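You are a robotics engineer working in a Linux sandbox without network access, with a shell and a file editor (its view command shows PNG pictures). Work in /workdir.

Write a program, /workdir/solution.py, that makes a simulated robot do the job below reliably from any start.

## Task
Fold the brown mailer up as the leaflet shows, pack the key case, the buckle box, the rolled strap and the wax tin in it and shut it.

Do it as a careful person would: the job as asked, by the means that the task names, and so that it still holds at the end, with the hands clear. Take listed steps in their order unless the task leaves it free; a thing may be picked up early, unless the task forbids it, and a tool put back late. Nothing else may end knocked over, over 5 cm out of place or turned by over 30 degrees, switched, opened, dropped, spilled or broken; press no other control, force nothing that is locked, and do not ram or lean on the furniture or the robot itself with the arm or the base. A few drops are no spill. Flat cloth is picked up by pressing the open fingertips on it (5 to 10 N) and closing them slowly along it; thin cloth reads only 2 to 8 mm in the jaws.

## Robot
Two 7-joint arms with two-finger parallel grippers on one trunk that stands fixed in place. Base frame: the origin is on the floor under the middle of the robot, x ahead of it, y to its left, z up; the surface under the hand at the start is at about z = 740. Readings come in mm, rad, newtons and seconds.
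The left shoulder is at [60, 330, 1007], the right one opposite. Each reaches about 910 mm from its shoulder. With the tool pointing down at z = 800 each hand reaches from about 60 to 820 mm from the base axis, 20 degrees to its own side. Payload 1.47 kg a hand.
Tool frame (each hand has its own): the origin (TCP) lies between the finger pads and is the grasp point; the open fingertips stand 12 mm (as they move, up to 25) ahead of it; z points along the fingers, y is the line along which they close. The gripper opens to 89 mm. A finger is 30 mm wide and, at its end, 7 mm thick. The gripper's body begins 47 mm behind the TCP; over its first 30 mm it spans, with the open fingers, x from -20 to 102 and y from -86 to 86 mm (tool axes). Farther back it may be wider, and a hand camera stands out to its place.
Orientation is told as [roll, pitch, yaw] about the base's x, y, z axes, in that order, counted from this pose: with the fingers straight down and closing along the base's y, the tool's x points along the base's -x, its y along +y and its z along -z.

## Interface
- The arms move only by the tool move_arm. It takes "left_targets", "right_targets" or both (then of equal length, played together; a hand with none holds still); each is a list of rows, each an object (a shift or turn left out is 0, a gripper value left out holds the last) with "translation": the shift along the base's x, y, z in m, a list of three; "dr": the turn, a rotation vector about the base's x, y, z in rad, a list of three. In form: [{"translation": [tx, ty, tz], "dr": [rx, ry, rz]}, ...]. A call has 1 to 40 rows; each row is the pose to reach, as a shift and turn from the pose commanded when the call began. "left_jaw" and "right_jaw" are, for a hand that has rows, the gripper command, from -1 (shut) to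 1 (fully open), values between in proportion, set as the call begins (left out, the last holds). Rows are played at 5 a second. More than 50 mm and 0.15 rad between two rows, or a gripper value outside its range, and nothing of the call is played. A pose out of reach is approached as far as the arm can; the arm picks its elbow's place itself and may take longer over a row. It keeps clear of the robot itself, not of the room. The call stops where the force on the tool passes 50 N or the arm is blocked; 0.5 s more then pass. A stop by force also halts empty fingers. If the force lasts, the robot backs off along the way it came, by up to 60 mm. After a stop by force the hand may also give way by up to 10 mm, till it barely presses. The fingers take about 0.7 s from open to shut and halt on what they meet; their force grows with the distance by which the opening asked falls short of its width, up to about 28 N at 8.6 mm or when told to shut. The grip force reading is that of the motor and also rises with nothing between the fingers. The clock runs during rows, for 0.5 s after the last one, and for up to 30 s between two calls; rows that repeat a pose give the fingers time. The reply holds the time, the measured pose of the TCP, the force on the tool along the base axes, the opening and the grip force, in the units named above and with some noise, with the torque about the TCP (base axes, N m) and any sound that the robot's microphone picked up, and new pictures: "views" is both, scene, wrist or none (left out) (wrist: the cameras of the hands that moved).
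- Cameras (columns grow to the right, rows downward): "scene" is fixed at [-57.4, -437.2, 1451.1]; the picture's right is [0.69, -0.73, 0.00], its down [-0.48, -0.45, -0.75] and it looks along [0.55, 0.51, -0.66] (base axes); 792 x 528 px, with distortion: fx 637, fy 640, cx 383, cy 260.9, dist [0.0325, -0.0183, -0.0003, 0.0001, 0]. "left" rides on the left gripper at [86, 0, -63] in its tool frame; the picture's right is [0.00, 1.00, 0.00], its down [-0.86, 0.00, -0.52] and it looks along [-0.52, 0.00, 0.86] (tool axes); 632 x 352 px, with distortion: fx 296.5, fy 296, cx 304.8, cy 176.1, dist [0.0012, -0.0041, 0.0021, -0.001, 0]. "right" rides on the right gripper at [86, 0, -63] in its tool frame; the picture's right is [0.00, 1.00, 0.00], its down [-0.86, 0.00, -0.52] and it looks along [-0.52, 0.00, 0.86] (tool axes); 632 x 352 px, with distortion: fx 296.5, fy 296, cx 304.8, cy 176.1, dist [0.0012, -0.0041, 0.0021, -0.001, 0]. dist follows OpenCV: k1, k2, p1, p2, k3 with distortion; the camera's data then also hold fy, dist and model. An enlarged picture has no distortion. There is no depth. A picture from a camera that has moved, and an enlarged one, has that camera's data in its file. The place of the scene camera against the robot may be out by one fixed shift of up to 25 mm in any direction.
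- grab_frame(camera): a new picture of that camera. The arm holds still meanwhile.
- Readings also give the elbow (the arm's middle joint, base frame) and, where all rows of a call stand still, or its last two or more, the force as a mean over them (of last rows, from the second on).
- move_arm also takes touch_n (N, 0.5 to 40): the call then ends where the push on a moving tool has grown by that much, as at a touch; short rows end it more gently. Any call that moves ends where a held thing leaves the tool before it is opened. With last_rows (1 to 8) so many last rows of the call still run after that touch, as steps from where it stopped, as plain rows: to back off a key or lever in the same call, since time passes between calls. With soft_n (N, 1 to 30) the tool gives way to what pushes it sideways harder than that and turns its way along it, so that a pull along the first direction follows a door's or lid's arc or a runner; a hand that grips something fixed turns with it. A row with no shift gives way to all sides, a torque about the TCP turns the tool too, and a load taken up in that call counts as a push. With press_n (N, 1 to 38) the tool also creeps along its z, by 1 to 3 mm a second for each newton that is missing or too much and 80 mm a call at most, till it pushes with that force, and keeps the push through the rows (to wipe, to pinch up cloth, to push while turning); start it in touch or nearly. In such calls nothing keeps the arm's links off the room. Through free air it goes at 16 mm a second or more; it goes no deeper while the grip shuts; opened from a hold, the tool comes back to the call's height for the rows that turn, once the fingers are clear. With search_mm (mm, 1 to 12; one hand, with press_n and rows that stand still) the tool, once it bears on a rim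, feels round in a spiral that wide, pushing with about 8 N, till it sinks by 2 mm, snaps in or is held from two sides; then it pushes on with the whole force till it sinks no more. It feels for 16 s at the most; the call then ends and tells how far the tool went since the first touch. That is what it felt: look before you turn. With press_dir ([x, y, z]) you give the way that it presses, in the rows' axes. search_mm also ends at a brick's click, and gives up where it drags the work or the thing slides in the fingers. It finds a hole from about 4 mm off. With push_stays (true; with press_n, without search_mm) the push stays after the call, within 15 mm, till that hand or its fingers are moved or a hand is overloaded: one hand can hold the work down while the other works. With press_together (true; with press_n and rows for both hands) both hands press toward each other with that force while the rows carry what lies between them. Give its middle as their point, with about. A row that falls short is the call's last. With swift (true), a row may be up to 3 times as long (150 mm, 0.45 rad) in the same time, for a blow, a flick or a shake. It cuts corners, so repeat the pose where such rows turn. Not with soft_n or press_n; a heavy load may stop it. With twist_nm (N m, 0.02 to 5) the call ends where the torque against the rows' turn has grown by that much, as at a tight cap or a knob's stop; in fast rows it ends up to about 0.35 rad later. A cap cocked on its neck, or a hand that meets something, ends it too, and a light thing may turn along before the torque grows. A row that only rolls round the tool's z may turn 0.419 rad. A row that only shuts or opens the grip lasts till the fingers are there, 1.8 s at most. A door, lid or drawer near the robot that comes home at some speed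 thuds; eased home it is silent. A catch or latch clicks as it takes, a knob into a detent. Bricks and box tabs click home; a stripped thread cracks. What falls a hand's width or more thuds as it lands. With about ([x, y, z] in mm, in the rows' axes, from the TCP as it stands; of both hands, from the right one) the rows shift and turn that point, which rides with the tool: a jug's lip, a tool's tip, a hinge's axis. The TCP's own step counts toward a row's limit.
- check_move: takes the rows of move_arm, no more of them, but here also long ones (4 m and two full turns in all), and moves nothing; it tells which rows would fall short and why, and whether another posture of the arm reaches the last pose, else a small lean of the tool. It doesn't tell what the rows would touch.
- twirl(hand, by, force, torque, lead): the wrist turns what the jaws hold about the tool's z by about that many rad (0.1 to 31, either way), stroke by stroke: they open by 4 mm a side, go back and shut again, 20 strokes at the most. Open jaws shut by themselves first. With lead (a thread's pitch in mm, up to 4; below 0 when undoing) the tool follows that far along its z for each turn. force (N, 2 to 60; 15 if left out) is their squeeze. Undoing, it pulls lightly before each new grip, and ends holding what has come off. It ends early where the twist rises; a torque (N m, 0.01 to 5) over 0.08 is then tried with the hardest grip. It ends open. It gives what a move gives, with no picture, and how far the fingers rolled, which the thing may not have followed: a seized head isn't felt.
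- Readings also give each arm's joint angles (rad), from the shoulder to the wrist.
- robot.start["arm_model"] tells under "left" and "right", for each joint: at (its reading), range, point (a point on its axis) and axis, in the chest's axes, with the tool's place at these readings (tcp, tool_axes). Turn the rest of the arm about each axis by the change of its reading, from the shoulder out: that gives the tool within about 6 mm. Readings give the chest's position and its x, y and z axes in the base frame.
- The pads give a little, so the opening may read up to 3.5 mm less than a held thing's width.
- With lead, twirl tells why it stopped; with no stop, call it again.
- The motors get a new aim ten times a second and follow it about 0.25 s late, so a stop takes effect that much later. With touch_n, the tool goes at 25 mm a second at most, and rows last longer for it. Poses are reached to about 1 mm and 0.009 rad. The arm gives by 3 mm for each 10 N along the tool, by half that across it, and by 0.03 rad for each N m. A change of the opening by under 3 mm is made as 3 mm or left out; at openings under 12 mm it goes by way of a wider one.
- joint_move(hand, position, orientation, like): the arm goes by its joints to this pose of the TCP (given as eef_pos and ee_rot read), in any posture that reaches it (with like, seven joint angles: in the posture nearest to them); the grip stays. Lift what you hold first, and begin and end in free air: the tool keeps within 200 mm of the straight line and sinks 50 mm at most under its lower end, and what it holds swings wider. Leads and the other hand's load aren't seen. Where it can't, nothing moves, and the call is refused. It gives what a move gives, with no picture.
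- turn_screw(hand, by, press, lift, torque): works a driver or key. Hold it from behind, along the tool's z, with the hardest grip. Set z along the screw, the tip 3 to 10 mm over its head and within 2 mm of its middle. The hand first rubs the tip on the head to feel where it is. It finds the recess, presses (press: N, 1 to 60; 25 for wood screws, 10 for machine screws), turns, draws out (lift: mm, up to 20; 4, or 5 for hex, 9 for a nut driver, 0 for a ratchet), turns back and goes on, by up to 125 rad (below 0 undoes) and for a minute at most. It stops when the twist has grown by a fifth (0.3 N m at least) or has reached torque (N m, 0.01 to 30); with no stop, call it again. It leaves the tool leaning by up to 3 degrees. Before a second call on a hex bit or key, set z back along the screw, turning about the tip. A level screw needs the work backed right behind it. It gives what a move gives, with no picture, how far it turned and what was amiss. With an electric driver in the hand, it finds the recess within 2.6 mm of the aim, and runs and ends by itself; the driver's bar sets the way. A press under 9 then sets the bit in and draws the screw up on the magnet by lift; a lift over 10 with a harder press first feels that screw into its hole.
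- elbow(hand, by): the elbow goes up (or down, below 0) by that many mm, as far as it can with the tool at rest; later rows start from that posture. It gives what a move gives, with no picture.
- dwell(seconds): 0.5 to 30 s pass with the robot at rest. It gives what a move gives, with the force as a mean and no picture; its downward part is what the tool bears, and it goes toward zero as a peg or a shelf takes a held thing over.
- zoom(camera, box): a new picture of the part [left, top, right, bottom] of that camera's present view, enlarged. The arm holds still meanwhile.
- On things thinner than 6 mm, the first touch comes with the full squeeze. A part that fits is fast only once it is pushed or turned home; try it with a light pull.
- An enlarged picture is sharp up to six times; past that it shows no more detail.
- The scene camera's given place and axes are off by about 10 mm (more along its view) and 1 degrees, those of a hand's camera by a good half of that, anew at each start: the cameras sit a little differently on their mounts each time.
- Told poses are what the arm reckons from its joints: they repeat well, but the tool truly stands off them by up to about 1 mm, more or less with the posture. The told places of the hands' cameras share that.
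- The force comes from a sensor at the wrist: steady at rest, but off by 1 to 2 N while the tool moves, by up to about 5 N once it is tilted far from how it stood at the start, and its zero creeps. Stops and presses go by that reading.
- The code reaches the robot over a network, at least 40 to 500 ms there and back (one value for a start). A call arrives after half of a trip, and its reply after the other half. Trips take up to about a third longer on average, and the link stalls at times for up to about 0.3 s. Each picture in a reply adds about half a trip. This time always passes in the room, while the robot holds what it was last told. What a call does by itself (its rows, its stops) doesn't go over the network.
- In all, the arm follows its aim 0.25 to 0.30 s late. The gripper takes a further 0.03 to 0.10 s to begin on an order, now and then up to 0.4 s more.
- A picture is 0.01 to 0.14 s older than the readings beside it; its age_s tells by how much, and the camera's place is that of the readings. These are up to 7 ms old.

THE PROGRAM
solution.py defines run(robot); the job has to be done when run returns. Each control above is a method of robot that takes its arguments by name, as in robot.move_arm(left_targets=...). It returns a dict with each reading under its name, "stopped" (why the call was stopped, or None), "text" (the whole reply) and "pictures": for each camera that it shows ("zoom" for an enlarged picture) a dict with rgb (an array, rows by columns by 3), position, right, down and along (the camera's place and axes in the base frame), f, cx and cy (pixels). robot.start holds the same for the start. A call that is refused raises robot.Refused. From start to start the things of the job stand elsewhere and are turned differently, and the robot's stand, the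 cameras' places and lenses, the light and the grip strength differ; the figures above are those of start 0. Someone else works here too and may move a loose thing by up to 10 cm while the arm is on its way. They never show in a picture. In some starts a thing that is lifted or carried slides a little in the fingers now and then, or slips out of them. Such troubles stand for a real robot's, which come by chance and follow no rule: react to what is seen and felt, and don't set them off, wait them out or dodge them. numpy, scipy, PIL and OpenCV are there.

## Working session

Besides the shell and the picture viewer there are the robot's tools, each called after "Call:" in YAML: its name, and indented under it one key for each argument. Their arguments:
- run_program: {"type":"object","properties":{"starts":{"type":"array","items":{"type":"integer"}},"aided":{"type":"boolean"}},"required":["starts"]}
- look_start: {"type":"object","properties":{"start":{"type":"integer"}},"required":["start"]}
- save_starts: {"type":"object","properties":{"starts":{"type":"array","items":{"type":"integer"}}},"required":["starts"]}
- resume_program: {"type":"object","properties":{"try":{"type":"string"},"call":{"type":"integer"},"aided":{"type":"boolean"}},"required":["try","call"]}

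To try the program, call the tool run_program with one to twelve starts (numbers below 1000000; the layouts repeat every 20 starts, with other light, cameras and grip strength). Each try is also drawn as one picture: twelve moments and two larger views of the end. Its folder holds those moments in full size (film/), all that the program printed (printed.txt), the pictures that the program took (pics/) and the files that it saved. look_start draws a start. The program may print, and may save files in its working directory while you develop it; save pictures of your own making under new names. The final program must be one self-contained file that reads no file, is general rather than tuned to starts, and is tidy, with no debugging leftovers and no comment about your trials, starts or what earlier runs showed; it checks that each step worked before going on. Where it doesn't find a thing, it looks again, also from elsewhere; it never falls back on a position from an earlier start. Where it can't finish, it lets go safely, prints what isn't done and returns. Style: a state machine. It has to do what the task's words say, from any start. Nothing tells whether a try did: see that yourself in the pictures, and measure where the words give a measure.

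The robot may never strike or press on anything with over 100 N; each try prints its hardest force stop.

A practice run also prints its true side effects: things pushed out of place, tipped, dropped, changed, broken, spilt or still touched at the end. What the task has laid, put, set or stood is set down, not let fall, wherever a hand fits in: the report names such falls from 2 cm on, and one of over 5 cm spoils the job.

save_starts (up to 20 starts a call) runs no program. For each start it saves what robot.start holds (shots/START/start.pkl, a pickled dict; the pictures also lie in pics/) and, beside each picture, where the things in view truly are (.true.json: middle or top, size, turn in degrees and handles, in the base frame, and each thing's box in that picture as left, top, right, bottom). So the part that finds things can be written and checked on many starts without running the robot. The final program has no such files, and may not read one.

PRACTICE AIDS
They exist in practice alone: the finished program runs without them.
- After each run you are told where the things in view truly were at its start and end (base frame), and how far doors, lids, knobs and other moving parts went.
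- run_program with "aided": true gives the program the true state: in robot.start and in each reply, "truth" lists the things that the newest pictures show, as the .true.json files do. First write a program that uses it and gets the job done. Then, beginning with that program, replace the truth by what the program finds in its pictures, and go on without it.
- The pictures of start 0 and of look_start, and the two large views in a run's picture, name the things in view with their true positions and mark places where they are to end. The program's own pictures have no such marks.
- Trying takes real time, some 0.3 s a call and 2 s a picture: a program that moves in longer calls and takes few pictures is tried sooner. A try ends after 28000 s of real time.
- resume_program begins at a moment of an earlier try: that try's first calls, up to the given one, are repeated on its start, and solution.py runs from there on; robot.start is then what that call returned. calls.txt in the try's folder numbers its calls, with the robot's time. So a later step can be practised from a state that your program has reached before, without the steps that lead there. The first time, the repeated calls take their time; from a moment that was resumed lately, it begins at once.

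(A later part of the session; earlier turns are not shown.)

```bash
cd /workdir && cat src/e_job.py
```

```text
# ---------------------------------------------------------------- the job


class Job:
    """A state machine: the first state whose aim is not met is the one that runs.

    Each state looks before it touches anything. If the mailer is not as the last state should have left it, or
    something does not feel right, the hands withdraw, the mailer is measured anew and the states take it from there.
    """

    TRIES = 4

    def __init__(self, robot):
        self.robot, self.arms = robot, Arms(robot)
        self.mounts = {name: np.zeros(6) for name in HAND.values()}
        self.mailer = self.room = None
        self.places = {}  # the place chosen for each station
        self.unseen = {}  # the former angle of each crease that was folded since the last look
        self.goods, self.packed, self.held = {}, set(), None
        self.board = vec(470, -210)
        self.checked = set()

    def states(self):
        """name: (what it does, whether its aim is met)"""
        def over(least, *creases):
            return self.mailer is not None and all(self.mailer.angles[name] > least for name in creases)

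        def at(station):
            place = self.places.get(id(station))
            return place is not None and (abs(self.mailer.place - place) < (25, 25, 5)).all()

        formed, winged = self.arms.clicks >= 4, over(80, "left wing", "right wing") and over(30, "lid")
        states = {
            "survey the table": (self.survey, self.room is not None),
            "place the blank": (self.drag, at(FOR_WALLS) or over(6, "back")),
            "raise the back wall": (self.back_wall, over(60, "back")),
            "raise the front wall": (self.front_wall, over(75, "front")),
            "place it for the sides": (partial(self.shift, FOR_SIDES), at(FOR_SIDES) or formed)}
        for side, name in HAND.items():
            states[f"fold the {name} ears in"] = partial(self.ears, side), over(60, name + " front ear", name + " back ear")
        for side, name in HAND.items():
            states[f"lift the {name} side"] = partial(self.lift_side, side), over(9, name + " outer")
        for (side, name), tabs in zip(HAND.items(), (2, 4)):
            states[f"roll the {name} side in"] = partial(self.roll_side, side), self.arms.clicks >= tabs
            if side == LEFT:
                states["tip the lid back"] = self.tip_lid, not over(2, "lid") or "goods" in self.checked
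        states["place it for packing"] = partial(self.shift, FOR_LID), at(FOR_LID) or winged
        for name in GOODS:
            states[f"pack the {name}"] = partial(self.pack, name), name in self.packed
        states.update({
            "check the goods": (self.check_goods, "goods" in self.checked),
            "fold the wings in": (self.wings, winged),
            "fold the tuck": (self.crease_tuck, over(35, "tuck")),
            "shut the lid": (self.shut, over(85, "lid") and "lid" in self.checked),
            "check the box": (self.check_box, "box" in self.checked)})
        return states

    def undone(self):
        return [name for name, (_, met) in self.states().items() if not met]

    def run(self):
        tries, lost = Counter(), False
        while (undone := self.undone()) and max(tries.values(), default=0) < self.TRIES:
            state = "recover" if lost else undone[0]
            try:
                (self.recover if lost else self.states()[state][0])()
                tries[state] += state in self.undone()
                lost = False
            except (Trouble, self.robot.Refused) as trouble:
                print(f"{state}: {trouble}")
                tries[state] += 1
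                lost = True
        if undone:
            self.withdraw()
            print("Not done: " + ", ".join(undone))

    # ------------------------------------------------------------ looking

    def view(self, name):
        picture = self.robot.grab_frame(camera=name)["pictures"][name]
        view = View(name, picture, self.mounts.get(name, np.zeros(6)))
        for side in (side for side in HAND if HAND[side] == name):
            own = tool_pose(self.arms.last, side)(finger_corners(self.arms.opening(side)))
            view.kind[view.cover(map(view.outline, own)) > 0] = 0  # the fingers mirror the table's green
        if self.room is not None:
            view.kind[(view.kind > 0) & ~self.room.behind(view)] = 0  # other things are brown, too
        if "wax tin" in self.packed:
            tin = self.mailer.frame(rims(GOODS["wax tin"]) * 1.4 + vec(*GOODS["wax tin"].spot[:2], 0))
            view.kind[(view.kind < 0) & (view.cover([view.outline(tin)]) > 0)] = 0  # it is as green as the table
        return view

    def views(self):
        return [self.view(name) for name in self.mounts]

    def adopt(self, mailer):
        self.mailer = mailer
        self.arms.reframe(mailer.frame)

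    def expect(self, angles):
        """Notes how creases should now stand; the next look checks it."""
        self.unseen = {**{name: self.mailer.angles[name] for name in angles}, **self.unseen}
        self.mailer = self.mailer.changed(angles)

    def look(self, views):
        """Measures the mailer, and checks that it has the shape expected."""
        mailer, unsure = fit(self.mailer, views)
        if unsure > 2 or mailer.misfit(views) > 0.04:
            raise Trouble("the mailer is not as expected")
        for name, former in self.unseen.items():
            if mailer.changed({name: former}).overlap(views) > mailer.overlap(views) + 300:
                raise Trouble(f"the {name} crease did not fold")
        self.unseen = {}
        self.adopt(mailer)

    def look_from(self, side, pose):
        self.arms.swing_to(side, pose, pose)
        self.arms.dwell(0.5)
        return self.view(HAND[side])

    def step_aside(self, *sides):
        """Takes hands up and out to their sides, unless they are high up there already."""
        aims = {side: aim for side, aim in self.arms.aim.items() if side in sides and min(aim.p[2], 2 * side * aim.p[1]) < 260}
        if aims:
            self.arms.move({side: [above(aim), aside(side, aim)] for side, aim in aims.items()})

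    def overview(self):
        """What the hands see from their posts."""
        self.step_aside(*HAND)
        return [self.look_from(side, post(side)) for side in HAND]

    def survey(self):
        """Finds the blank, sets the hands' cameras true on its outline and maps the free table."""
        scene = [self.view("scene")]
        middle = find_blank(scene + self.views()).frame(vec(60, 0, 0))
        self.arms.reframe(level_pose(np.clip(middle[0], 440, 520), np.clip(middle[1], 150, 240), TABLE, 15))
        views = [self.look_from(side, post(side)) for side in HAND]
        for side in HAND:
            views.append(self.look_from(side, viewing(np.zeros(3), lean(side * Y, 12), X, 400)))
            views.append(self.look_from(side, viewing(np.zeros(3), lean(side * Y, 8), -side * Y, 440)))
            self.arms.swing_to(side, post(side), post(side))
        mounts = dict(self.mounts)
        mailer, unsure = fit(find_blank(views[:2]), views, mounts, (14, 12, 5, 2))
        if unsure > 2 or mailer.misfit(views) > 0.04:
            raise Trouble("the blank was not found")
        self.mounts, self.room = mounts, Room(views, mailer)
        self.adopt(mailer)

    def measure(self):
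        """Measures the mailer's place and shape anew, from both posts."""
        views = self.overview()
        mailer = max((search(self.mailer.moved(self.mailer.place + (x, y, 0)), views, 16)
                      for x, y in ((0, 0), (70, 0), (-70, 0), (0, 70), (0, -70))), key=lambda m: m.overlap(views))
        for _ in range(2):
            for name in PANELS:
                if name in self.unseen:
                    now = mailer.angles[name]
                    mailer = max((mailer.changed({name: angle}) for angle in (now, *np.arange(-20, 96, 4))),
                                 key=lambda m: m.overlap(views) + 60 * (m.angles[name] == now))
            mailer = search(mailer, views, 4)
        mailer, unsure = fit(mailer, views)
        if unsure > 2 or mailer.misfit(views) > 0.08:
            raise Trouble("the mailer was not found")
        self.unseen = {}
        self.adopt(mailer)

    def withdraw(self):
        """Lets go and draws both hands back and up."""
        arms = self.arms
        arms.move({side: arms.pose(side) for side in HAND}, step=5, hold=1)
        if self.held:
            self.set_down(arms.aim[RIGHT].p[2] - 20)
        for side in HAND:
            if 1.5 < arms.opening(side) < 25:
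                arms.open(side, arms.opening(side) + 12)
        back = {side: aim - aim.R[:, 2] * 45 for side, aim in arms.aim.items() if aim.p[2] < 260}
        if back:
            arms.move(back, step=15)
            arms.move({side: above(pose, 180) for side, pose in back.items()})

    def recover(self):
        if self.mailer is not None:
            self.withdraw()
            self.measure()

    def approach(self, goals, jaws):
        """Looks from afar, takes the hands round the outside to above their goals, looks again and lowers them."""
        arms, views = self.arms, self.overview()
        self.look(views)
        for side, goal in goals.items():
            arms.swing_to(side, aside(side, goal), goal)
        arms.move({side: above(goal) for side, goal in goals.items()}, jaws, hold=1)
        self.look(views + self.views())
        arms.move(goals)

    # ------------------------------------------------------------ moving the mailer

    def goal_frame(self, station):
        """Chooses the mailer's place at a station, and gives the way there in its present frame."""
        place = self.places[id(station)] = self.room.choose(self.mailer.place, station)
        goal = self.mailer.frame.inverse() @ self.mailer.moved(place).frame
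        return place, [Pose().towards(goal, part) for part in sweep(0, 1, 0.1)]

    def drag(self):
        """Slides the flat blank along with a fingertip in each of two opposite notches."""
        arms = self.arms
        self.approach({side: in_notch(side, 8, 15) for side in HAND}, {LEFT: 0, RIGHT: 0})
        place, way = self.goal_frame(FOR_WALLS)
        arms.move({side: [in_notch(side, 8, -1), in_notch(side, 0.5, -1)] for side in HAND}, step=5, hold=1)
        arms.move({side: [frame @ in_notch(side, 0.5, -1) for frame in way] for side in HAND}, step=15, hold=1)
        self.adopt(self.mailer.moved(place))
        arms.move({side: [in_notch(side, 6, 2), in_notch(side, 6, 60)] for side in HAND}, step=20)

    def shift(self, station):
        """Slides the mailer along by its front wall."""
        arms, grip = self.arms, fingers(vec(-64.5, 30, 30), lean(-X, 1), -Y)
        self.approach({RIGHT: grip + Z * 55}, {RIGHT: 34})
        place, way = self.goal_frame(station)
        arms.move({RIGHT: grip}, step=15, hold=1)
        arms.grip([RIGHT], 1.5, 5)
        arms.move({RIGHT: [frame @ grip for frame in way]}, step=10, hold=1)
        self.adopt(self.mailer.moved(place))
        arms.open(RIGHT, 24)
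        arms.move({RIGHT: grip + Z * 70})

    # ------------------------------------------------------------ folding

    def pry(self, side, pose, inward, along, squeeze, resistance, last, ease):
        """Lifts a flat panel by the friction of a finger that is pressed against its edge.

        `pose`, `inward` and `along` give, for each angle, the finger's pose, the way it presses and the way it goes.
        """
        arms, off, extra, done = self.arms, pose(0) - inward(0) * 8, 0, 0

        def wanted(angle):
            return squeeze * np.interp(angle, [18, 40], [1, ease])

        def pushing(angle, down=0):
            force = (wanted(angle) + extra) * inward(angle) + resistance * min(angle / 15, 1) * along(angle)
            return arms.bearing(side, pose(angle) + sunk, force - Z * down)

        def felt(angle):
            return (free - arms.force(side)) @ inward(angle)

        arms.move({side: [off + Z * 10, off + Z * 2]}, step=8, hold=3)
        free = arms.force(side)
        arms.move({side: off - Z * 2}, step=1, hold=3)
        sunk = Z * (arms.pose(side).p[2] - off.p[2])  # where the table really is
        arms.move({side: [off.towards(pose(0), 0.3) + sunk - Z, pushing(0, 2.5), pushing(0, 1)]}, step=4, hold=3)
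        for _ in range(4):
            if abs(squeeze - felt(0)) < 0.1 * squeeze:
                break
            extra += np.clip(1.3 * (squeeze - felt(0)), -4, 5)
            arms.move({side: pushing(0, 1)}, step=4, hold=3)
        for stop in sorted({3, 7, 13, 22, 33, last}):
            arms.move({side: [pushing(angle) for angle in sweep(done, stop, 1 if stop < 10 else 2)]}, hold=3)
            if felt(stop) < 1.2:
                raise Trouble("the finger slipped off the edge")
            extra, done = extra + np.clip(wanted(stop) - felt(stop), -2, 3), stop
        arms.dwell(3)

    def back_wall(self):
        """Pries the lid and the back wall up, then bends the wall past upright so that it stays."""
        arms, edge = self.arms, folded("lid", self.mailer.angles)(vec(235, 0, 0))
        angle = np.degrees(np.arctan2(edge[2], edge[0] - 64))
        floor, flap = standing(-35, 0, vec(-1, -0.3, 0), 25, vec(0.3, 1, 0)), standing(-15, -198, -Y, 15, X)
        start = at_wing_edge(0, 180) + Z * 10 if angle < 3 else behind_lid(angle, 190)
        self.approach({LEFT: start, RIGHT: floor + Z * 14}, {LEFT: PRY_OPENING, RIGHT: 0})
        arms.press(RIGHT, floor, vec(2, 0, -28))
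        self.expect({"back": 74, "lid": 6})
        if angle < 3:
            self.pry(LEFT, at_wing_edge, lambda a: -vec(cos(a), 0.3, sin(a)), lambda a: vec(-sin(a), 0, cos(a)),
                     8, 1.5, 33, 0.8)
            angle = 8
            arms.move({LEFT: [at_wing_edge(a, np.interp(a, [8, 16, 30], [182, 172, 170])) for a in sweep(33, angle, 3)]
                       + [behind_lid(angle, 190)]}, hold=1)
        arms.move({LEFT: behind_lid(angle, 172)}, step=6, hold=1)
        arms.move({LEFT: [behind_lid(a) for a in sweep(angle, 106, 3)]}, hold=10)
        arms.move({LEFT: [behind_lid(a) for a in sweep(106, 38, 6)]})
        arms.move({RIGHT: [floor, floor + Z * 20, floor + vec(-20, -198, 20), flap + Z * 20]}, step=30)
        arms.press(RIGHT, flap, -Z * 28)
        arms.move({LEFT: [behind_lid(a) for a in sweep(38, 138, 3.2)]}, hold=1)
        arms.dwell(5)
        arms.move({LEFT: [behind_lid(a) for a in sweep(138, 60, 6)]}, hold=1)
        arms.move({LEFT: [behind_lid(60), behind_lid(60) + vec(0, 130, 30)], RIGHT: [flap, flap + Z * 60]})

    def front_wall(self):
        """Pries the front wall up, pushes it upright and then presses it far over so that it stays."""
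        arms, angle = self.arms, self.mailer.angles["front"]
        floor, flap = standing(8, 84, Y, 33, Y), standing(24, 150, Y, 25, Y)
        first = max(angle - 8, 16)

        def pushing(a, share=1):
            force = vec(np.interp(a, [0, 90, 125], [0, 4, 2]), 0, np.interp(a, [0, 90, 125], [4.5, 0, -4]))
< truncated lines 295-425 >
... thing is found."""
        near = self.goods.pop(name).p[:2] if name in self.goods else self.board
        self.arms.open(RIGHT, 89)
        for shift in ((0, 0), (110, 0), (-110, 0), (0, 170), (0, -120)):
            spot = np.clip(near + shift, (310, -350), (640, 120))
            slant = np.interp(np.linalg.norm(spot - SHOULDER), [430, 730], [8, 34])  # keeps far spots within reach
            pose = viewing(vec(*spot, TABLE) + X * 30, lean(-X, slant), -X, 380)
            view = self.look_from(RIGHT, self.arms.frame.inverse() @ pose)
            found = {other: find_good(GOODS[other], view, spot) for other in GOODS if other not in self.packed}
            self.goods.update({other: pose for other, pose in found.items() if pose})
            if found[name]:
                return
        raise Trouble(f"the {name} is not to be seen")

    def gaps(self, name, good, pose):
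        """The free gap on either side of a thing, where the fingers would come down."""
        others = [self.goods[other](footprint(GOODS[other])) for other in self.goods.keys() - self.packed - {name}]
        points = pose.inverse()(np.vstack([self.mailer.frame(RIMS["floor"][0]), *others]))
        beside = points[abs(points[:, 0]) < 19, 1]
        return [min([100, *(way * beside[way * beside > 0])]) - good.width / 2 for way in (1, -1)]

    def facing(self, name, good, pose):
        """Of the poses that a thing looks the same in, the one that leaves the hand most room and suits the wrist."""
        easy, circular = np.degrees(np.arctan2(*(pose.p[:2] - SHOULDER)[::-1])) - 112, good.length == good.width
        yaws = pose.yaw + np.arange(-360, 361, 15 if circular else 180)

        def merit(yaw):
            turned = level_pose(*pose.p, yaw)
            camera_to_lid = np.linalg.norm(turned(-110 * X) - self.mailer.frame(70 * X))
            return (min(25, *self.gaps(name, good, turned)) + min(camera_to_lid, 220) / 10
                    - abs(yaw - easy - 75 * circular) / 100)

        return level_pose(*pose.p, max(yaws[abs(yaws - easy) < 135], key=merit))

    def take(self, name, good, pose, least_gap):
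        """Looks closely at a thing and grips it. Returns its pose, or None if it is not there or too hemmed in."""
        arms, views = self.arms, []
        pose = self.facing(name, good, pose)

        def hand(height):
            return arms.frame.inverse() @ pose @ on_good(good) + Z * height

        arms.swing_to(RIGHT, hand(130), hand(0))
        for height in (90, 32):
            arms.move({RIGHT: hand(height)}, {RIGHT: good.width + 20}, hold=2)
            views.append(self.view("right"))
            pose, share = place_good(good, views, pose)
            if share < 0.7 or (gap := min(self.gaps(name, good, pose))) < least_gap:
                return None
        arms.move({RIGHT: hand(28)}, {RIGHT: good.width + 2 * np.clip(gap - 15, 3.5, 10)}, hold=1)
        arms.move({RIGHT: hand(0)}, step=5, hold=1, touch_n=6)
        if arms.pose(RIGHT).p[2] > hand(6.5).p[2]:
            del self.goods[name]
            raise Trouble(f"the fingers found no room round the {name}")
        arms.grip([RIGHT], good.width - 4, good.width + 3)
        self.held = name
        return pose

    def make_room(self, name, pose, gaps):
        """Takes a thing by its ends and slides it away from what lies too near its side."""
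        arms, good = self.arms, GOODS[name]
        if self.take(name, good._replace(length=good.width, width=good.length), pose @ level_pose(0, 0, 0, 90), -np.inf):
            away, shift = np.sign(gaps[0] - gaps[1]) * pose.R[:, 1] @ arms.frame.R, 22 - min(gaps)
            further = shift + 22 * (max(gaps) < shift + 22)  # to shove aside what lies on its other side
            self.carry([arms.aim[RIGHT] + away * far + Z * 2 for far in (0, further, shift)], 5)
            self.set_down(5)

    def pick(self, name):
        """Grips a thing across its width, once the fingers have room for that. Returns where it lay."""
        good = GOODS[name]
        for attempt in range(5):
            if attempt:
                self.find_goods(name)
            pose = self.facing(name, good, self.goods[name])
            if min(gaps := self.gaps(name, good, pose)) < 18:
                self.make_room(name, pose, gaps)
            elif pose := self.take(name, good, pose, 16):
                return pose
        raise Trouble(f"the {name} could not be gripped")

    def carry(self, way, step):
        self.arms.move({RIGHT: way}, step=step, hold=2, carrying=True)
        name = self.held
        if self.arms.opening(RIGHT) < GOODS[name].width - 4 or "held thing left" in (self.arms.last["stopped"] or ""):
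            self.held = None
            del self.goods[name]
            self.board = tool_pose(self.arms.last, RIGHT).p[:2]
            raise Trouble(f"the {name} slipped out")

    def set_down(self, depth, shove=0):
        """Lowers what is held until it touches, by `depth` at the most, slides it along X and lets go of it."""
        arms = self.arms
        arms.move({RIGHT: arms.aim[RIGHT] - Z * depth}, step=max(1.5, depth / 30), touch_n=3, carrying=True)
        rest = arms.pose(RIGHT) + vec(shove, 0, 0.5)
        if shove:
            arms.move({RIGHT: [rest - X * shove, rest]}, step=2, hold=1)
        arms.move({RIGHT: rest}, {RIGHT: max(arms.opening(RIGHT), GOODS[self.held].width) + 5}, hold=3)
        self.held = None
        arms.move({RIGHT: [rest + Z * 25, rest + Z * 90]}, step=15)

    def bring(self, name):
        """Takes a thing into the box, allowing for how far it has slid in the fingers."""
        arms, good, grip = self.arms, GOODS[name], on_good(GOODS[name])
        lay, (x, y, yaw) = arms.frame.inverse() @ self.pick(name), good.spot
        self.carry([level_pose(*lay.p[:2], 40, lay.yaw) @ grip], 10)
        start = vec(min(lay.p[0], -90), lay.p[1], 70, (lay.yaw + 290) % 360 - 290)  # where it can turn clear of the lid
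        self.carry([level_pose(*place) @ grip for place in np.linspace(start, (-90, -200, 80, yaw), 5)], 25)
        self.look(self.views())
        self.carry([level_pose(x, y, 84, yaw) @ grip], 25)
        held, share = fit_good(good, [self.view("right")], arms.frame @ arms.pose(RIGHT) @ grip.inverse(), (4, 0, 4, 0))
        slide = (arms.frame.inverse()(held.p) - vec(x, y, 84)) * (share > 0.5)
        self.carry([level_pose(*(vec(x, y, height) - slide), yaw) @ grip for height in (84, CARD + 10)], 25)
        self.set_down(16, good.end[0] - x)
        self.goods[name] = arms.frame @ level_pose(good.end[0], y, CARD, yaw)

    def pack(self, name):
        arms, good = self.arms, GOODS[name]
        self.step_aside(*HAND)
        arms.swing_to(LEFT, post(LEFT), post(LEFT))
        if name not in self.goods:
            self.find_goods(name)
        if (abs(arms.frame.inverse()(self.goods[name].p)[:2]) > (64, 100)).any():  # unless it has fallen in
            self.bring(name)
        self.packed.add(name)
        if good.end[1] != good.spot[1]:
            self.push(name)

    def push(self, name):
        """Pushes a thing towards its side of the box."""
        arms, good, high = self.arms, GOODS[name], vec(-30, 0, 130)
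        end, way = good.end[1], np.sign(good.end[1])
        start = partial(beside_good, good, arms.frame.inverse()(self.goods[name].p)[1] - way * 6)
        arms.move({RIGHT: [Pose(high, arms.aim[RIGHT].R), Pose(high, start(0).R), start(32)]}, {RIGHT: 16}, hold=1)
        arms.move({RIGHT: start(6)}, step=4, touch_n=5)
        if arms.pose(RIGHT).p[2] > start(12).p[2]:
            raise Trouble(f"the fingers found no room beside the {name}")
        arms.move({RIGHT: beside_good(good, end, 6)}, step=4, hold=2)
        arms.move({RIGHT: [beside_good(good, end - way * 5, height) for height in (6, 100)]}, step=25)
        self.goods[name] = arms.frame @ level_pose(*good.end, CARD, 0)

    def check_goods(self):
        """Looks into the box: each thing must be seen on its floor."""
        arms = self.arms
        over = fingers(vec(-12, 12, 125), Z, Y)
        arms.move({RIGHT: [Pose((-30, 0, 135), arms.aim[RIGHT].R), Pose((-30, 0, 135), over.R), over]}, {RIGHT: 0}, hold=2)
        view = self.view("right")
        for name, good in GOODS.items():
            if fit_good(good, [view], self.goods[name], (8, 8, 0, 4))[1] < 0.3:
                self.packed.remove(name)
                del self.goods[name]
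        if len(self.packed) == len(GOODS):
            self.checked.add("goods")

    # ------------------------------------------------------------ shutting

    def wings(self):
        """Folds both wings, steers them into the box and presses the lid down far enough to keep them there."""
        arms, off = self.arms, -100 * sin(self.mailer.angles["lid"]) * X
        self.approach({side: on_wing(side, 0, 0, 15, 50) + off for side in HAND}, {LEFT: 40, RIGHT: 40})
        arms.move({side: on_wing(side, 0, 0, 15) + off for side in HAND}, step=20, hold=1)
        arms.move({side: on_wing(side, 0, 0, 15) for side in HAND}, step=5, hold=1)
        arms.grip(HAND, 1.5, 5)
        self.expect({"lid": 51, "left wing": 88, "right wing": 88})
        down = 3 * Z  # keeps the box on the table, or the goods would creep forwards
        arms.move({side: [on_wing(side, a, 0, 15) - down * min(1, a / 10) for a in sweep(0, 100, 5)] for side in HAND}, hold=2)
        for side in HAND:
            arms.open(side, 12)
            arms.move({side: on_wing(side, 100)}, hold=1)
            arms.grip([side], 1.5, 5)
        arms.move({side: [on_wing(side, 100, a) - down * min(1.3, a / 6) for a in sweep(0, 45, 3)] for side in HAND}, hold=2)
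        arms.move({side: [on_wing(side, a, 45) - Z for a in sweep(100, 91, 3)] for side in HAND}, hold=1)
        for side in HAND:
            clear = on_wing(side, 90, 45, 2, 28)
            arms.move({side: on_wing(side, 91, 45)}, {side: 14}, hold=3)
            arms.move({side: [clear, clear + side * Y * 70, fingers(vec(-10, side * 190, 170), Z, X)]}, step=15, hold=1)
            if side == LEFT:
                over = on_lid(42, 95, 30, 35)
                arms.move({LEFT: [over + vec(0, 130, 20), over, on_lid(42, 95, 30, 5)]}, {LEFT: 0}, step=20)
                arms.move({LEFT: [on_lid(a, 95, 30) for a in (43, 45)]}, step=3, hold=2)
        arms.move({LEFT: [on_lid(a, 67 / sin(a), 30) for a in sweep(45, 72, 1.5)]}, hold=5)
        arms.move({LEFT: [on_lid(a, 67 / sin(a), 30) for a in sweep(72, 42, 3)] + [on_lid(42, 100, 30, 35)]}, hold=2)

    def brace(self, right):
        """Sets the left hand against the back of the box, while the right one goes to a pose beside it."""
        arms = self.arms
        if np.linalg.norm(arms.aim[LEFT].p - behind_box().p) > 10:
            arms.move({LEFT: Pose(behind_box(30).p + Z * 120, arms.aim[LEFT].R)}, {LEFT: 56})
            arms.swing_to(LEFT, behind_box(25) + Z * 110, behind_box())
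            arms.swing_to(RIGHT, *right)
            self.look(self.views())
            arms.move({LEFT: [behind_box(12) + Z * 60, behind_box(12)]}, step=20, hold=1)
            arms.move({LEFT: behind_box(-3)}, step=3, hold=2)
            self.adopt(self.mailer.moved((*self.mailer.frame(-3 * X)[:2], self.mailer.place[2])))
        else:
            arms.swing_to(RIGHT, *right)
            self.look(self.views())

    def braced(self, force):
        return self.arms.bearing(LEFT, behind_box(), -X * force)

    def crease_tuck(self):
        """Pinches the tuck and twists it over, pushing it towards the lid so that the lid stays where it is."""
        arms, lid = self.arms, 46

        def pinch(angle, force):
            return arms.bearing(RIGHT, on_tuck(lid, angle), force * vec(sin(lid), 0, -cos(lid)))

        self.brace((on_tuck(lid, 0, 130), on_tuck(lid, 45)))
        arms.move({RIGHT: [on_tuck(lid, 0, 45), on_tuck(lid, 0)]}, {RIGHT: 50}, step=15, hold=1)
        arms.grip([RIGHT], 1.5, 5)
        self.expect({"tuck": 52})
        arms.move({RIGHT: pinch(0, 6), LEFT: self.braced(6 * sin(lid))}, step=2, hold=3)
        arms.move({RIGHT: [pinch(a, 6) for a in sweep(0, 96, 3)]}, hold=3)
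        arms.dwell(3)
        back = [(a, np.interp(a, [52, 75], [0, 6])) for a in sweep(96, 52, 4)]
        arms.move({RIGHT: [pinch(a, force) for a, force in back],
                   LEFT: [self.braced(force * sin(lid)) for _, force in back]}, hold=2)
        arms.move({RIGHT: on_tuck(lid, 52)}, {RIGHT: 24}, hold=4)
        arms.move({RIGHT: [on_tuck(lid, 52, 45), on_tuck(lid, 52, 130)]}, step=20)
        self.mailer = self.mailer.changed({"lid": lid})

    def shut(self):
        """Bends the tuck under, steers it in behind the front wall and presses the lid home."""
        arms = self.arms
        keys = np.array([(44, 50, 44, 0), (52, 66, 43, 1), (55, 85, 41, 3), (56, 112, 38, 4.5), (63, 112, 36, 4.5),
                         (71, 104, 33, 4), (75, 101, 29, 4)])  # lid, tuck, radius of the fingertip on the tuck, force
        first = astride_tuck(*keys[0, :3])
        self.brace((first + vec(0, -150, 60), astride_tuck(58, 90, 40)))
        arms.move({RIGHT: [first + Z * 40, first + Z * 5]}, {RIGHT: 54}, step=25)
        self.expect({"lid": 90, "tuck": 89})
        for start, end in zip(keys, keys[1:]):
            way = [start + (end - start) * part for part in sweep(0, 1, 3 / (abs(end - start) @ (2, 1, 0, 0)))]
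            arms.move({RIGHT: [arms.bearing(RIGHT, astride_tuck(lid, tuck, radius),
                                            force * lid_panel("tuck", lid, tuck).R[:, 2])
                               for lid, tuck, radius, force in way],
                       LEFT: [self.braced(max(0, -force * cos(lid + tuck) - 2)) for lid, tuck, _, force in way]}, hold=2)
        last = lid_panel("lid", keys[-1, 0]).inverse() @ astride_tuck(*keys[-1, :3])
        rear = last(vec(0, -27 * np.sign(last.R[0, 1]), tip_reach(54)))
        way = [fingers(lid_panel("lid", lid)(rear), lean(X, tilt), -Y, 54, X) for lid, tilt in ((75, 0), (76, 10), (83, 8))]
        arms.move({LEFT: [behind_box(10), behind_box(10) + Z * 90, behind_box(10) + vec(-60, 240, 120)]}, step=25)
        arms.move({RIGHT: way}, step=3, hold=2)
        arms.move({RIGHT: way[-1] + Z * 60}, step=8)
        arms.move({RIGHT: [on_lid(68, 108, -20, 25), on_lid(68, 108, -20, 3)]}, {RIGHT: 0}, step=20)
        arms.move({RIGHT: [on_lid(a, 108, -20) for a in (*sweep(68, 86, 2), *sweep(86, 93, 0.5))]}, hold=4)
        if (gap := arms.pose(RIGHT).p[2] - on_lid(90, 108, -20).p[2]) > 2:
            raise Trouble(f"the lid stays {gap:.0f} mm open")
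        arms.move({RIGHT: [on_lid(90, 108, -20, gap) for gap in (10, 80)]}, step=15)
        self.checked.add("lid")

    def check_box(self):
        """Stands back, gives the lid time to spring open if it will, and measures it."""
        self.withdraw()
        self.arms.dwell(5)
        self.measure()
        if self.mailer.angles["lid"] > 85:
            self.checked.add("box")
```

```bash
cd /workdir && sed -n 290,430p src/e_job.py
```

```text
        floor, flap = standing(8, 84, Y, 33, Y), standing(24, 150, Y, 25, Y)
        first = max(angle - 8, 16)

        def pushing(a, share=1):
            force = vec(np.interp(a, [0, 90, 125], [0, 4, 2]), 0, np.interp(a, [0, 90, 125], [4.5, 0, -4]))
            return arms.bearing(RIGHT, at_front_edge(a, 62, np.interp(a, [20, 100], [13, 10]), 20), share * force)

        def pressing(a, share=1):
            way = unit(vec(sin(a), 0, cos(a) - np.interp(a, [90, 140], [0, 0.6])))
            return arms.bearing(RIGHT, on_front_wall(a), share * np.interp(a, [45, 90, 135, 152], [0, 4, 7, 14]) * way)

        start = at_front_edge(0, 70) + Z * 10 if angle < 16 else at_front_edge(first, 72, 0, 20)
        self.approach({LEFT: floor + Z * 14, RIGHT: start}, {LEFT: 0, RIGHT: PRY_OPENING})
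        self.expect({"front": 89})
        if angle < 16:
            arms.press(LEFT, floor, vec(-6, 0, -30))
            self.pry(RIGHT, at_front_edge, lambda a: vec(cos(a), 0, -sin(a)), lambda a: vec(sin(a), 0, cos(a)),
                     13, 4, 48, 0.85)
            arms.move({RIGHT: [at_front_edge(a, np.interp(a, [20, 34, 48], [70, 61, 59])) for a in sweep(48, 20, 4)]})
        arms.move({RIGHT: at_front_edge(first, 68, 13, 20)}, hold=2)
        arms.move({LEFT: [floor, floor + Z * 14, flap + Z * 14]}, step=25)
        arms.press(LEFT, flap, vec(-2, 0, -30))
        arms.move({RIGHT: [pushing(a) for a in sweep(first, 105, 3)]}, hold=5)
        arms.move({RIGHT: [pushing(a, 0.3) for a in sweep(105, 50, 8)] + [pushing(50, 0) + vec(-25, 0, 45)]})
        arms.move({RIGHT: [pressing(38) + Z * 50, pressing(38) + Z * 45, pressing(38)]}, {RIGHT: 0}, step=15)
        arms.move({RIGHT: [pressing(a) for a in (*sweep(38, 128, 4), *sweep(128, 151, 1.5))]}, hold=1)
        arms.dwell(8)
        arms.move({RIGHT: [pressing(a, 0.3) for a in sweep(151, 70, 5)]}, hold=1)
        arms.move({RIGHT: [on_front_wall(70), on_front_wall(70) + Z * 70],
                   LEFT: [flap, flap + Z * 15, flap + vec(-20, 90, 60)]})
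        self.mailer = self.mailer.changed({"left front ear": -19, "right front ear": -19})

    def ears(self, side):
        """Bends each ear of one side far in, so that it springs back to about square."""
        arms, floor = self.arms, on_floor(-side)
        self.approach({side: on_ear(side, "front", 87, -38, 47, 4) + side * Y * 60, -side: floor + Z * 14},
                      {LEFT: 0, RIGHT: 0})
        arms.press(-side, floor, -Z * 25)
        for wall, wall_angle, start in (("front", 87, (-38, 47, 4)), ("back", 74, (-15, 52, 14))):
            tip = partial(on_ear, side, wall, wall_angle)
            self.expect({f"{HAND[side]} {wall} ear": 80})
            if wall == "back":
                arms.move({side: tip(*start) + side * Y * 75 + Z * 10}, hold=1)
            arms.move({side: tip(*start)}, step=20)
            arms.move({side: [tip(a, np.interp(a, [0, 40], [47, 42])) for a in sweep(start[0], 143, 5)]}, step=9, hold=2)
            arms.dwell(4)
            arms.move({side: [tip(a) for a in sweep(143, 55, 10)] + [tip(55) + side * Y * 85]}, hold=1)
        arms.move({-side: [floor, floor + Z * 15]})

    def lift_side(self, side):
        """Pries a side flap up until it keeps enough of a slope for a finger to get under it."""
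        arms, edge, wall = self.arms, partial(at_side_edge, side), astride_front(side)
        over = wall + vec(-6, 0, 80)
        self.approach({side: edge(0) + vec(-8, 0, 12), -side: over}, {side: 0, -side: 34})
        arms.move({-side: [wall.towards(over, 0.25), wall + Z * 1.5]}, step=15, hold=1)
        arms.grip([-side], 1.5, 5)
        twisted = Pose(wall.p, turn(Z, 0.6 * side) @ wall.R)  # against the turn that the prying gives the mailer
        arms.move({-side: arms.bearing(-side, twisted, vec(-3, 0, -21))}, step=5, hold=1)
        self.expect({HAND[side] + " outer": 17})
        self.pry(side, edge, lambda a: X, lambda a: vec(0, -side * sin(a), cos(a)), 8.7, 1.7, 42, 0.9)
        arms.move({side: [arms.bearing(side, edge(a), X * np.interp(a, [18, 30], [0, 5])) for a in sweep(42, 18, 4)]
                   + [edge(18) - X * 10]})
        arms.move({side: edge(18) + vec(-10, side * 60, 0), -side: wall + Z}, step=25, hold=1)
        arms.open(-side, 24)
        arms.move({-side: over})

    def roll_side(self, side):
        """Raises a side wall, rolls its inner wall over the ears and presses its two tabs into the floor."""
        arms, name, floor = self.arms, HAND[side], on_floor(-side)
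        half_rolled, astride = self.mailer.angles[name + " outer"] > 35, rolling(side, 85, 60, 40)
        start, opening = (astride + side * Y * 110, 60) if half_rolled else (under_side(side, 10, 150), 0)
        self.approach({side: start, -side: floor + Z * 14}, {side: opening, -side: 0})
        arms.press(-side, floor, -Z * 25)
        self.expect({name + " outer": 90, name + " top": 88, name + " inner": 92})
        if half_rolled:
            arms.move({side: [astride, rolling(side, 85, 60, 30)]}, step=6, hold=2)
        else:
            arms.move({side: [under_side(side, a, np.interp(a, [40, 75], [113, 118])) for a in (10, *sweep(10, 78, 4))]
                       + [rolling(side, 0, 0, 35)]}, step=15, hold=1)
            arms.move({side: rolling(side, 0, 60, 35)}, {side: 60}, hold=1)
            arms.move({side: [rolling(side, a, 60, np.interp(a, [0, 85], [35, 30])) for a in sweep(0, 85, 5)]}, hold=2)
        if side == LEFT:
            self.square_walls(RIGHT)
        for angle, opening, tilt in ((108, 53, 20), (125, 46, 12), (140, 40, 6), (150, 34, 0)):
            arms.move({side: rolling(side, angle, opening, tilt, 85)}, {side: opening}, step=4, hold=3)
        arms.move({side: across_side(side, 93, 25)}, {side: 26}, step=2, hold=3)
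        if side == LEFT:
            arms.move({RIGHT: [arms.pose(RIGHT) + Z * 30, floor + Z * 80, floor + Z * 14]}, step=15)
            arms.press(RIGHT, floor, -Z * 25)
        self.lock_side(side)
        arms.move({-side: [floor + Z * height for height in (0, 8, 90)]}, step=20)
        self.mailer = self.mailer.changed({"front": 88.5, "back": 88.5, name + " front ear": 90, name + " back ear": 90})

    def lock_side(self, side):
        """Pinches a rolled side flat, stroking it to help the inner wall along, and presses it down."""
        arms, top = self.arms, across_side(side, 98, 72.5)
        for out, height in ((96, 26), (98, 29), *((99.5, 33), (99.5, 22)) * 4):
            arms.move({side: across_side(side, out, height)}, {side: 0}, step=1, hold=6)
            if arms.opening(side) < 11:
                break
        arms.move({side: across_side(side, 99.5, 23)}, step=2, hold=8)
        if not 7 < arms.opening(side) < 11:
            raise Trouble(f"the {HAND[side]} wall is {arms.opening(side):.1f} mm thick")
        arms.move({side: across_side(side, 99.5, 26)}, {side: 30}, hold=2)
        arms.move({side: top + Z * 16}, step=15, hold=1)
        arms.move({side: top + Z * 14}, {side: 0}, hold=1)
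        arms.press(side, top, -Z * 22)
        arms.dwell(2)
        arms.move({side: [top, top + Z * 5, top + Z * 60]}, step=20)

    def square_walls(self, side):
        """Draws the front and back walls upright by the ears of one side, so that the other side can roll over."""
        arms = self.arms
        arms.move({side: [on_floor(side) + Z * height for height in (0, 5, 85)]}, step=25)
        for wall, first, force in (("front", 84, 3), ("back", 70, 6)):
            tip = partial(over_ear, side, wall)
            arms.move({side: [tip(first, 25), tip(first, 3)]}, step=25, hold=1)
            arms.move({side: [arms.bearing(side, tip(a), -Z * np.interp(a - first, [0, 4], [0, force]))
                              for a in sweep(first, 87.5, 1.5)]}, hold=3)
            if wall == "front":
                arms.move({side: [tip(88, 3), tip(88, 30)]}, step=15)

    def tip_lid(self):
        """Bends the lid backwards until it rests clear of the box's opening."""
        arms, wall, angle = self.arms, on_side_wall(LEFT), self.mailer.angles["lid"] + 10
        self.approach({LEFT: wall + Z * 14, RIGHT: before_lid(angle)}, {LEFT: 0, RIGHT: 0})
        arms.press(LEFT, wall, -Z * 20)
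        self.expect({"lid": -6})
        arms.move({RIGHT: [before_lid(a) for a in sweep(angle, -27, 2.5)]}, hold=10)
        arms.move({RIGHT: [before_lid(a) for a in sweep(-27, 12, 4)]})
        arms.move({LEFT: [wall, wall + Z * 10, wall + Z * 60]}, step=20)

    # ------------------------------------------------------------ packing

    def find_goods(self, name):
        """Looks down on the board, and on its surroundings if need be, until this thing is found."""
        near = self.goods.pop(name).p[:2] if name in self.goods else self.board
        self.arms.open(RIGHT, 89)
        for shift in ((0, 0), (110, 0), (-110, 0), (0, 170), (0, -120)):
            spot = np.clip(near + shift, (310, -350), (640, 120))
            slant = np.interp(np.linalg.norm(spot - SHOULDER), [430, 730], [8, 34])  # keeps far spots within reach
```

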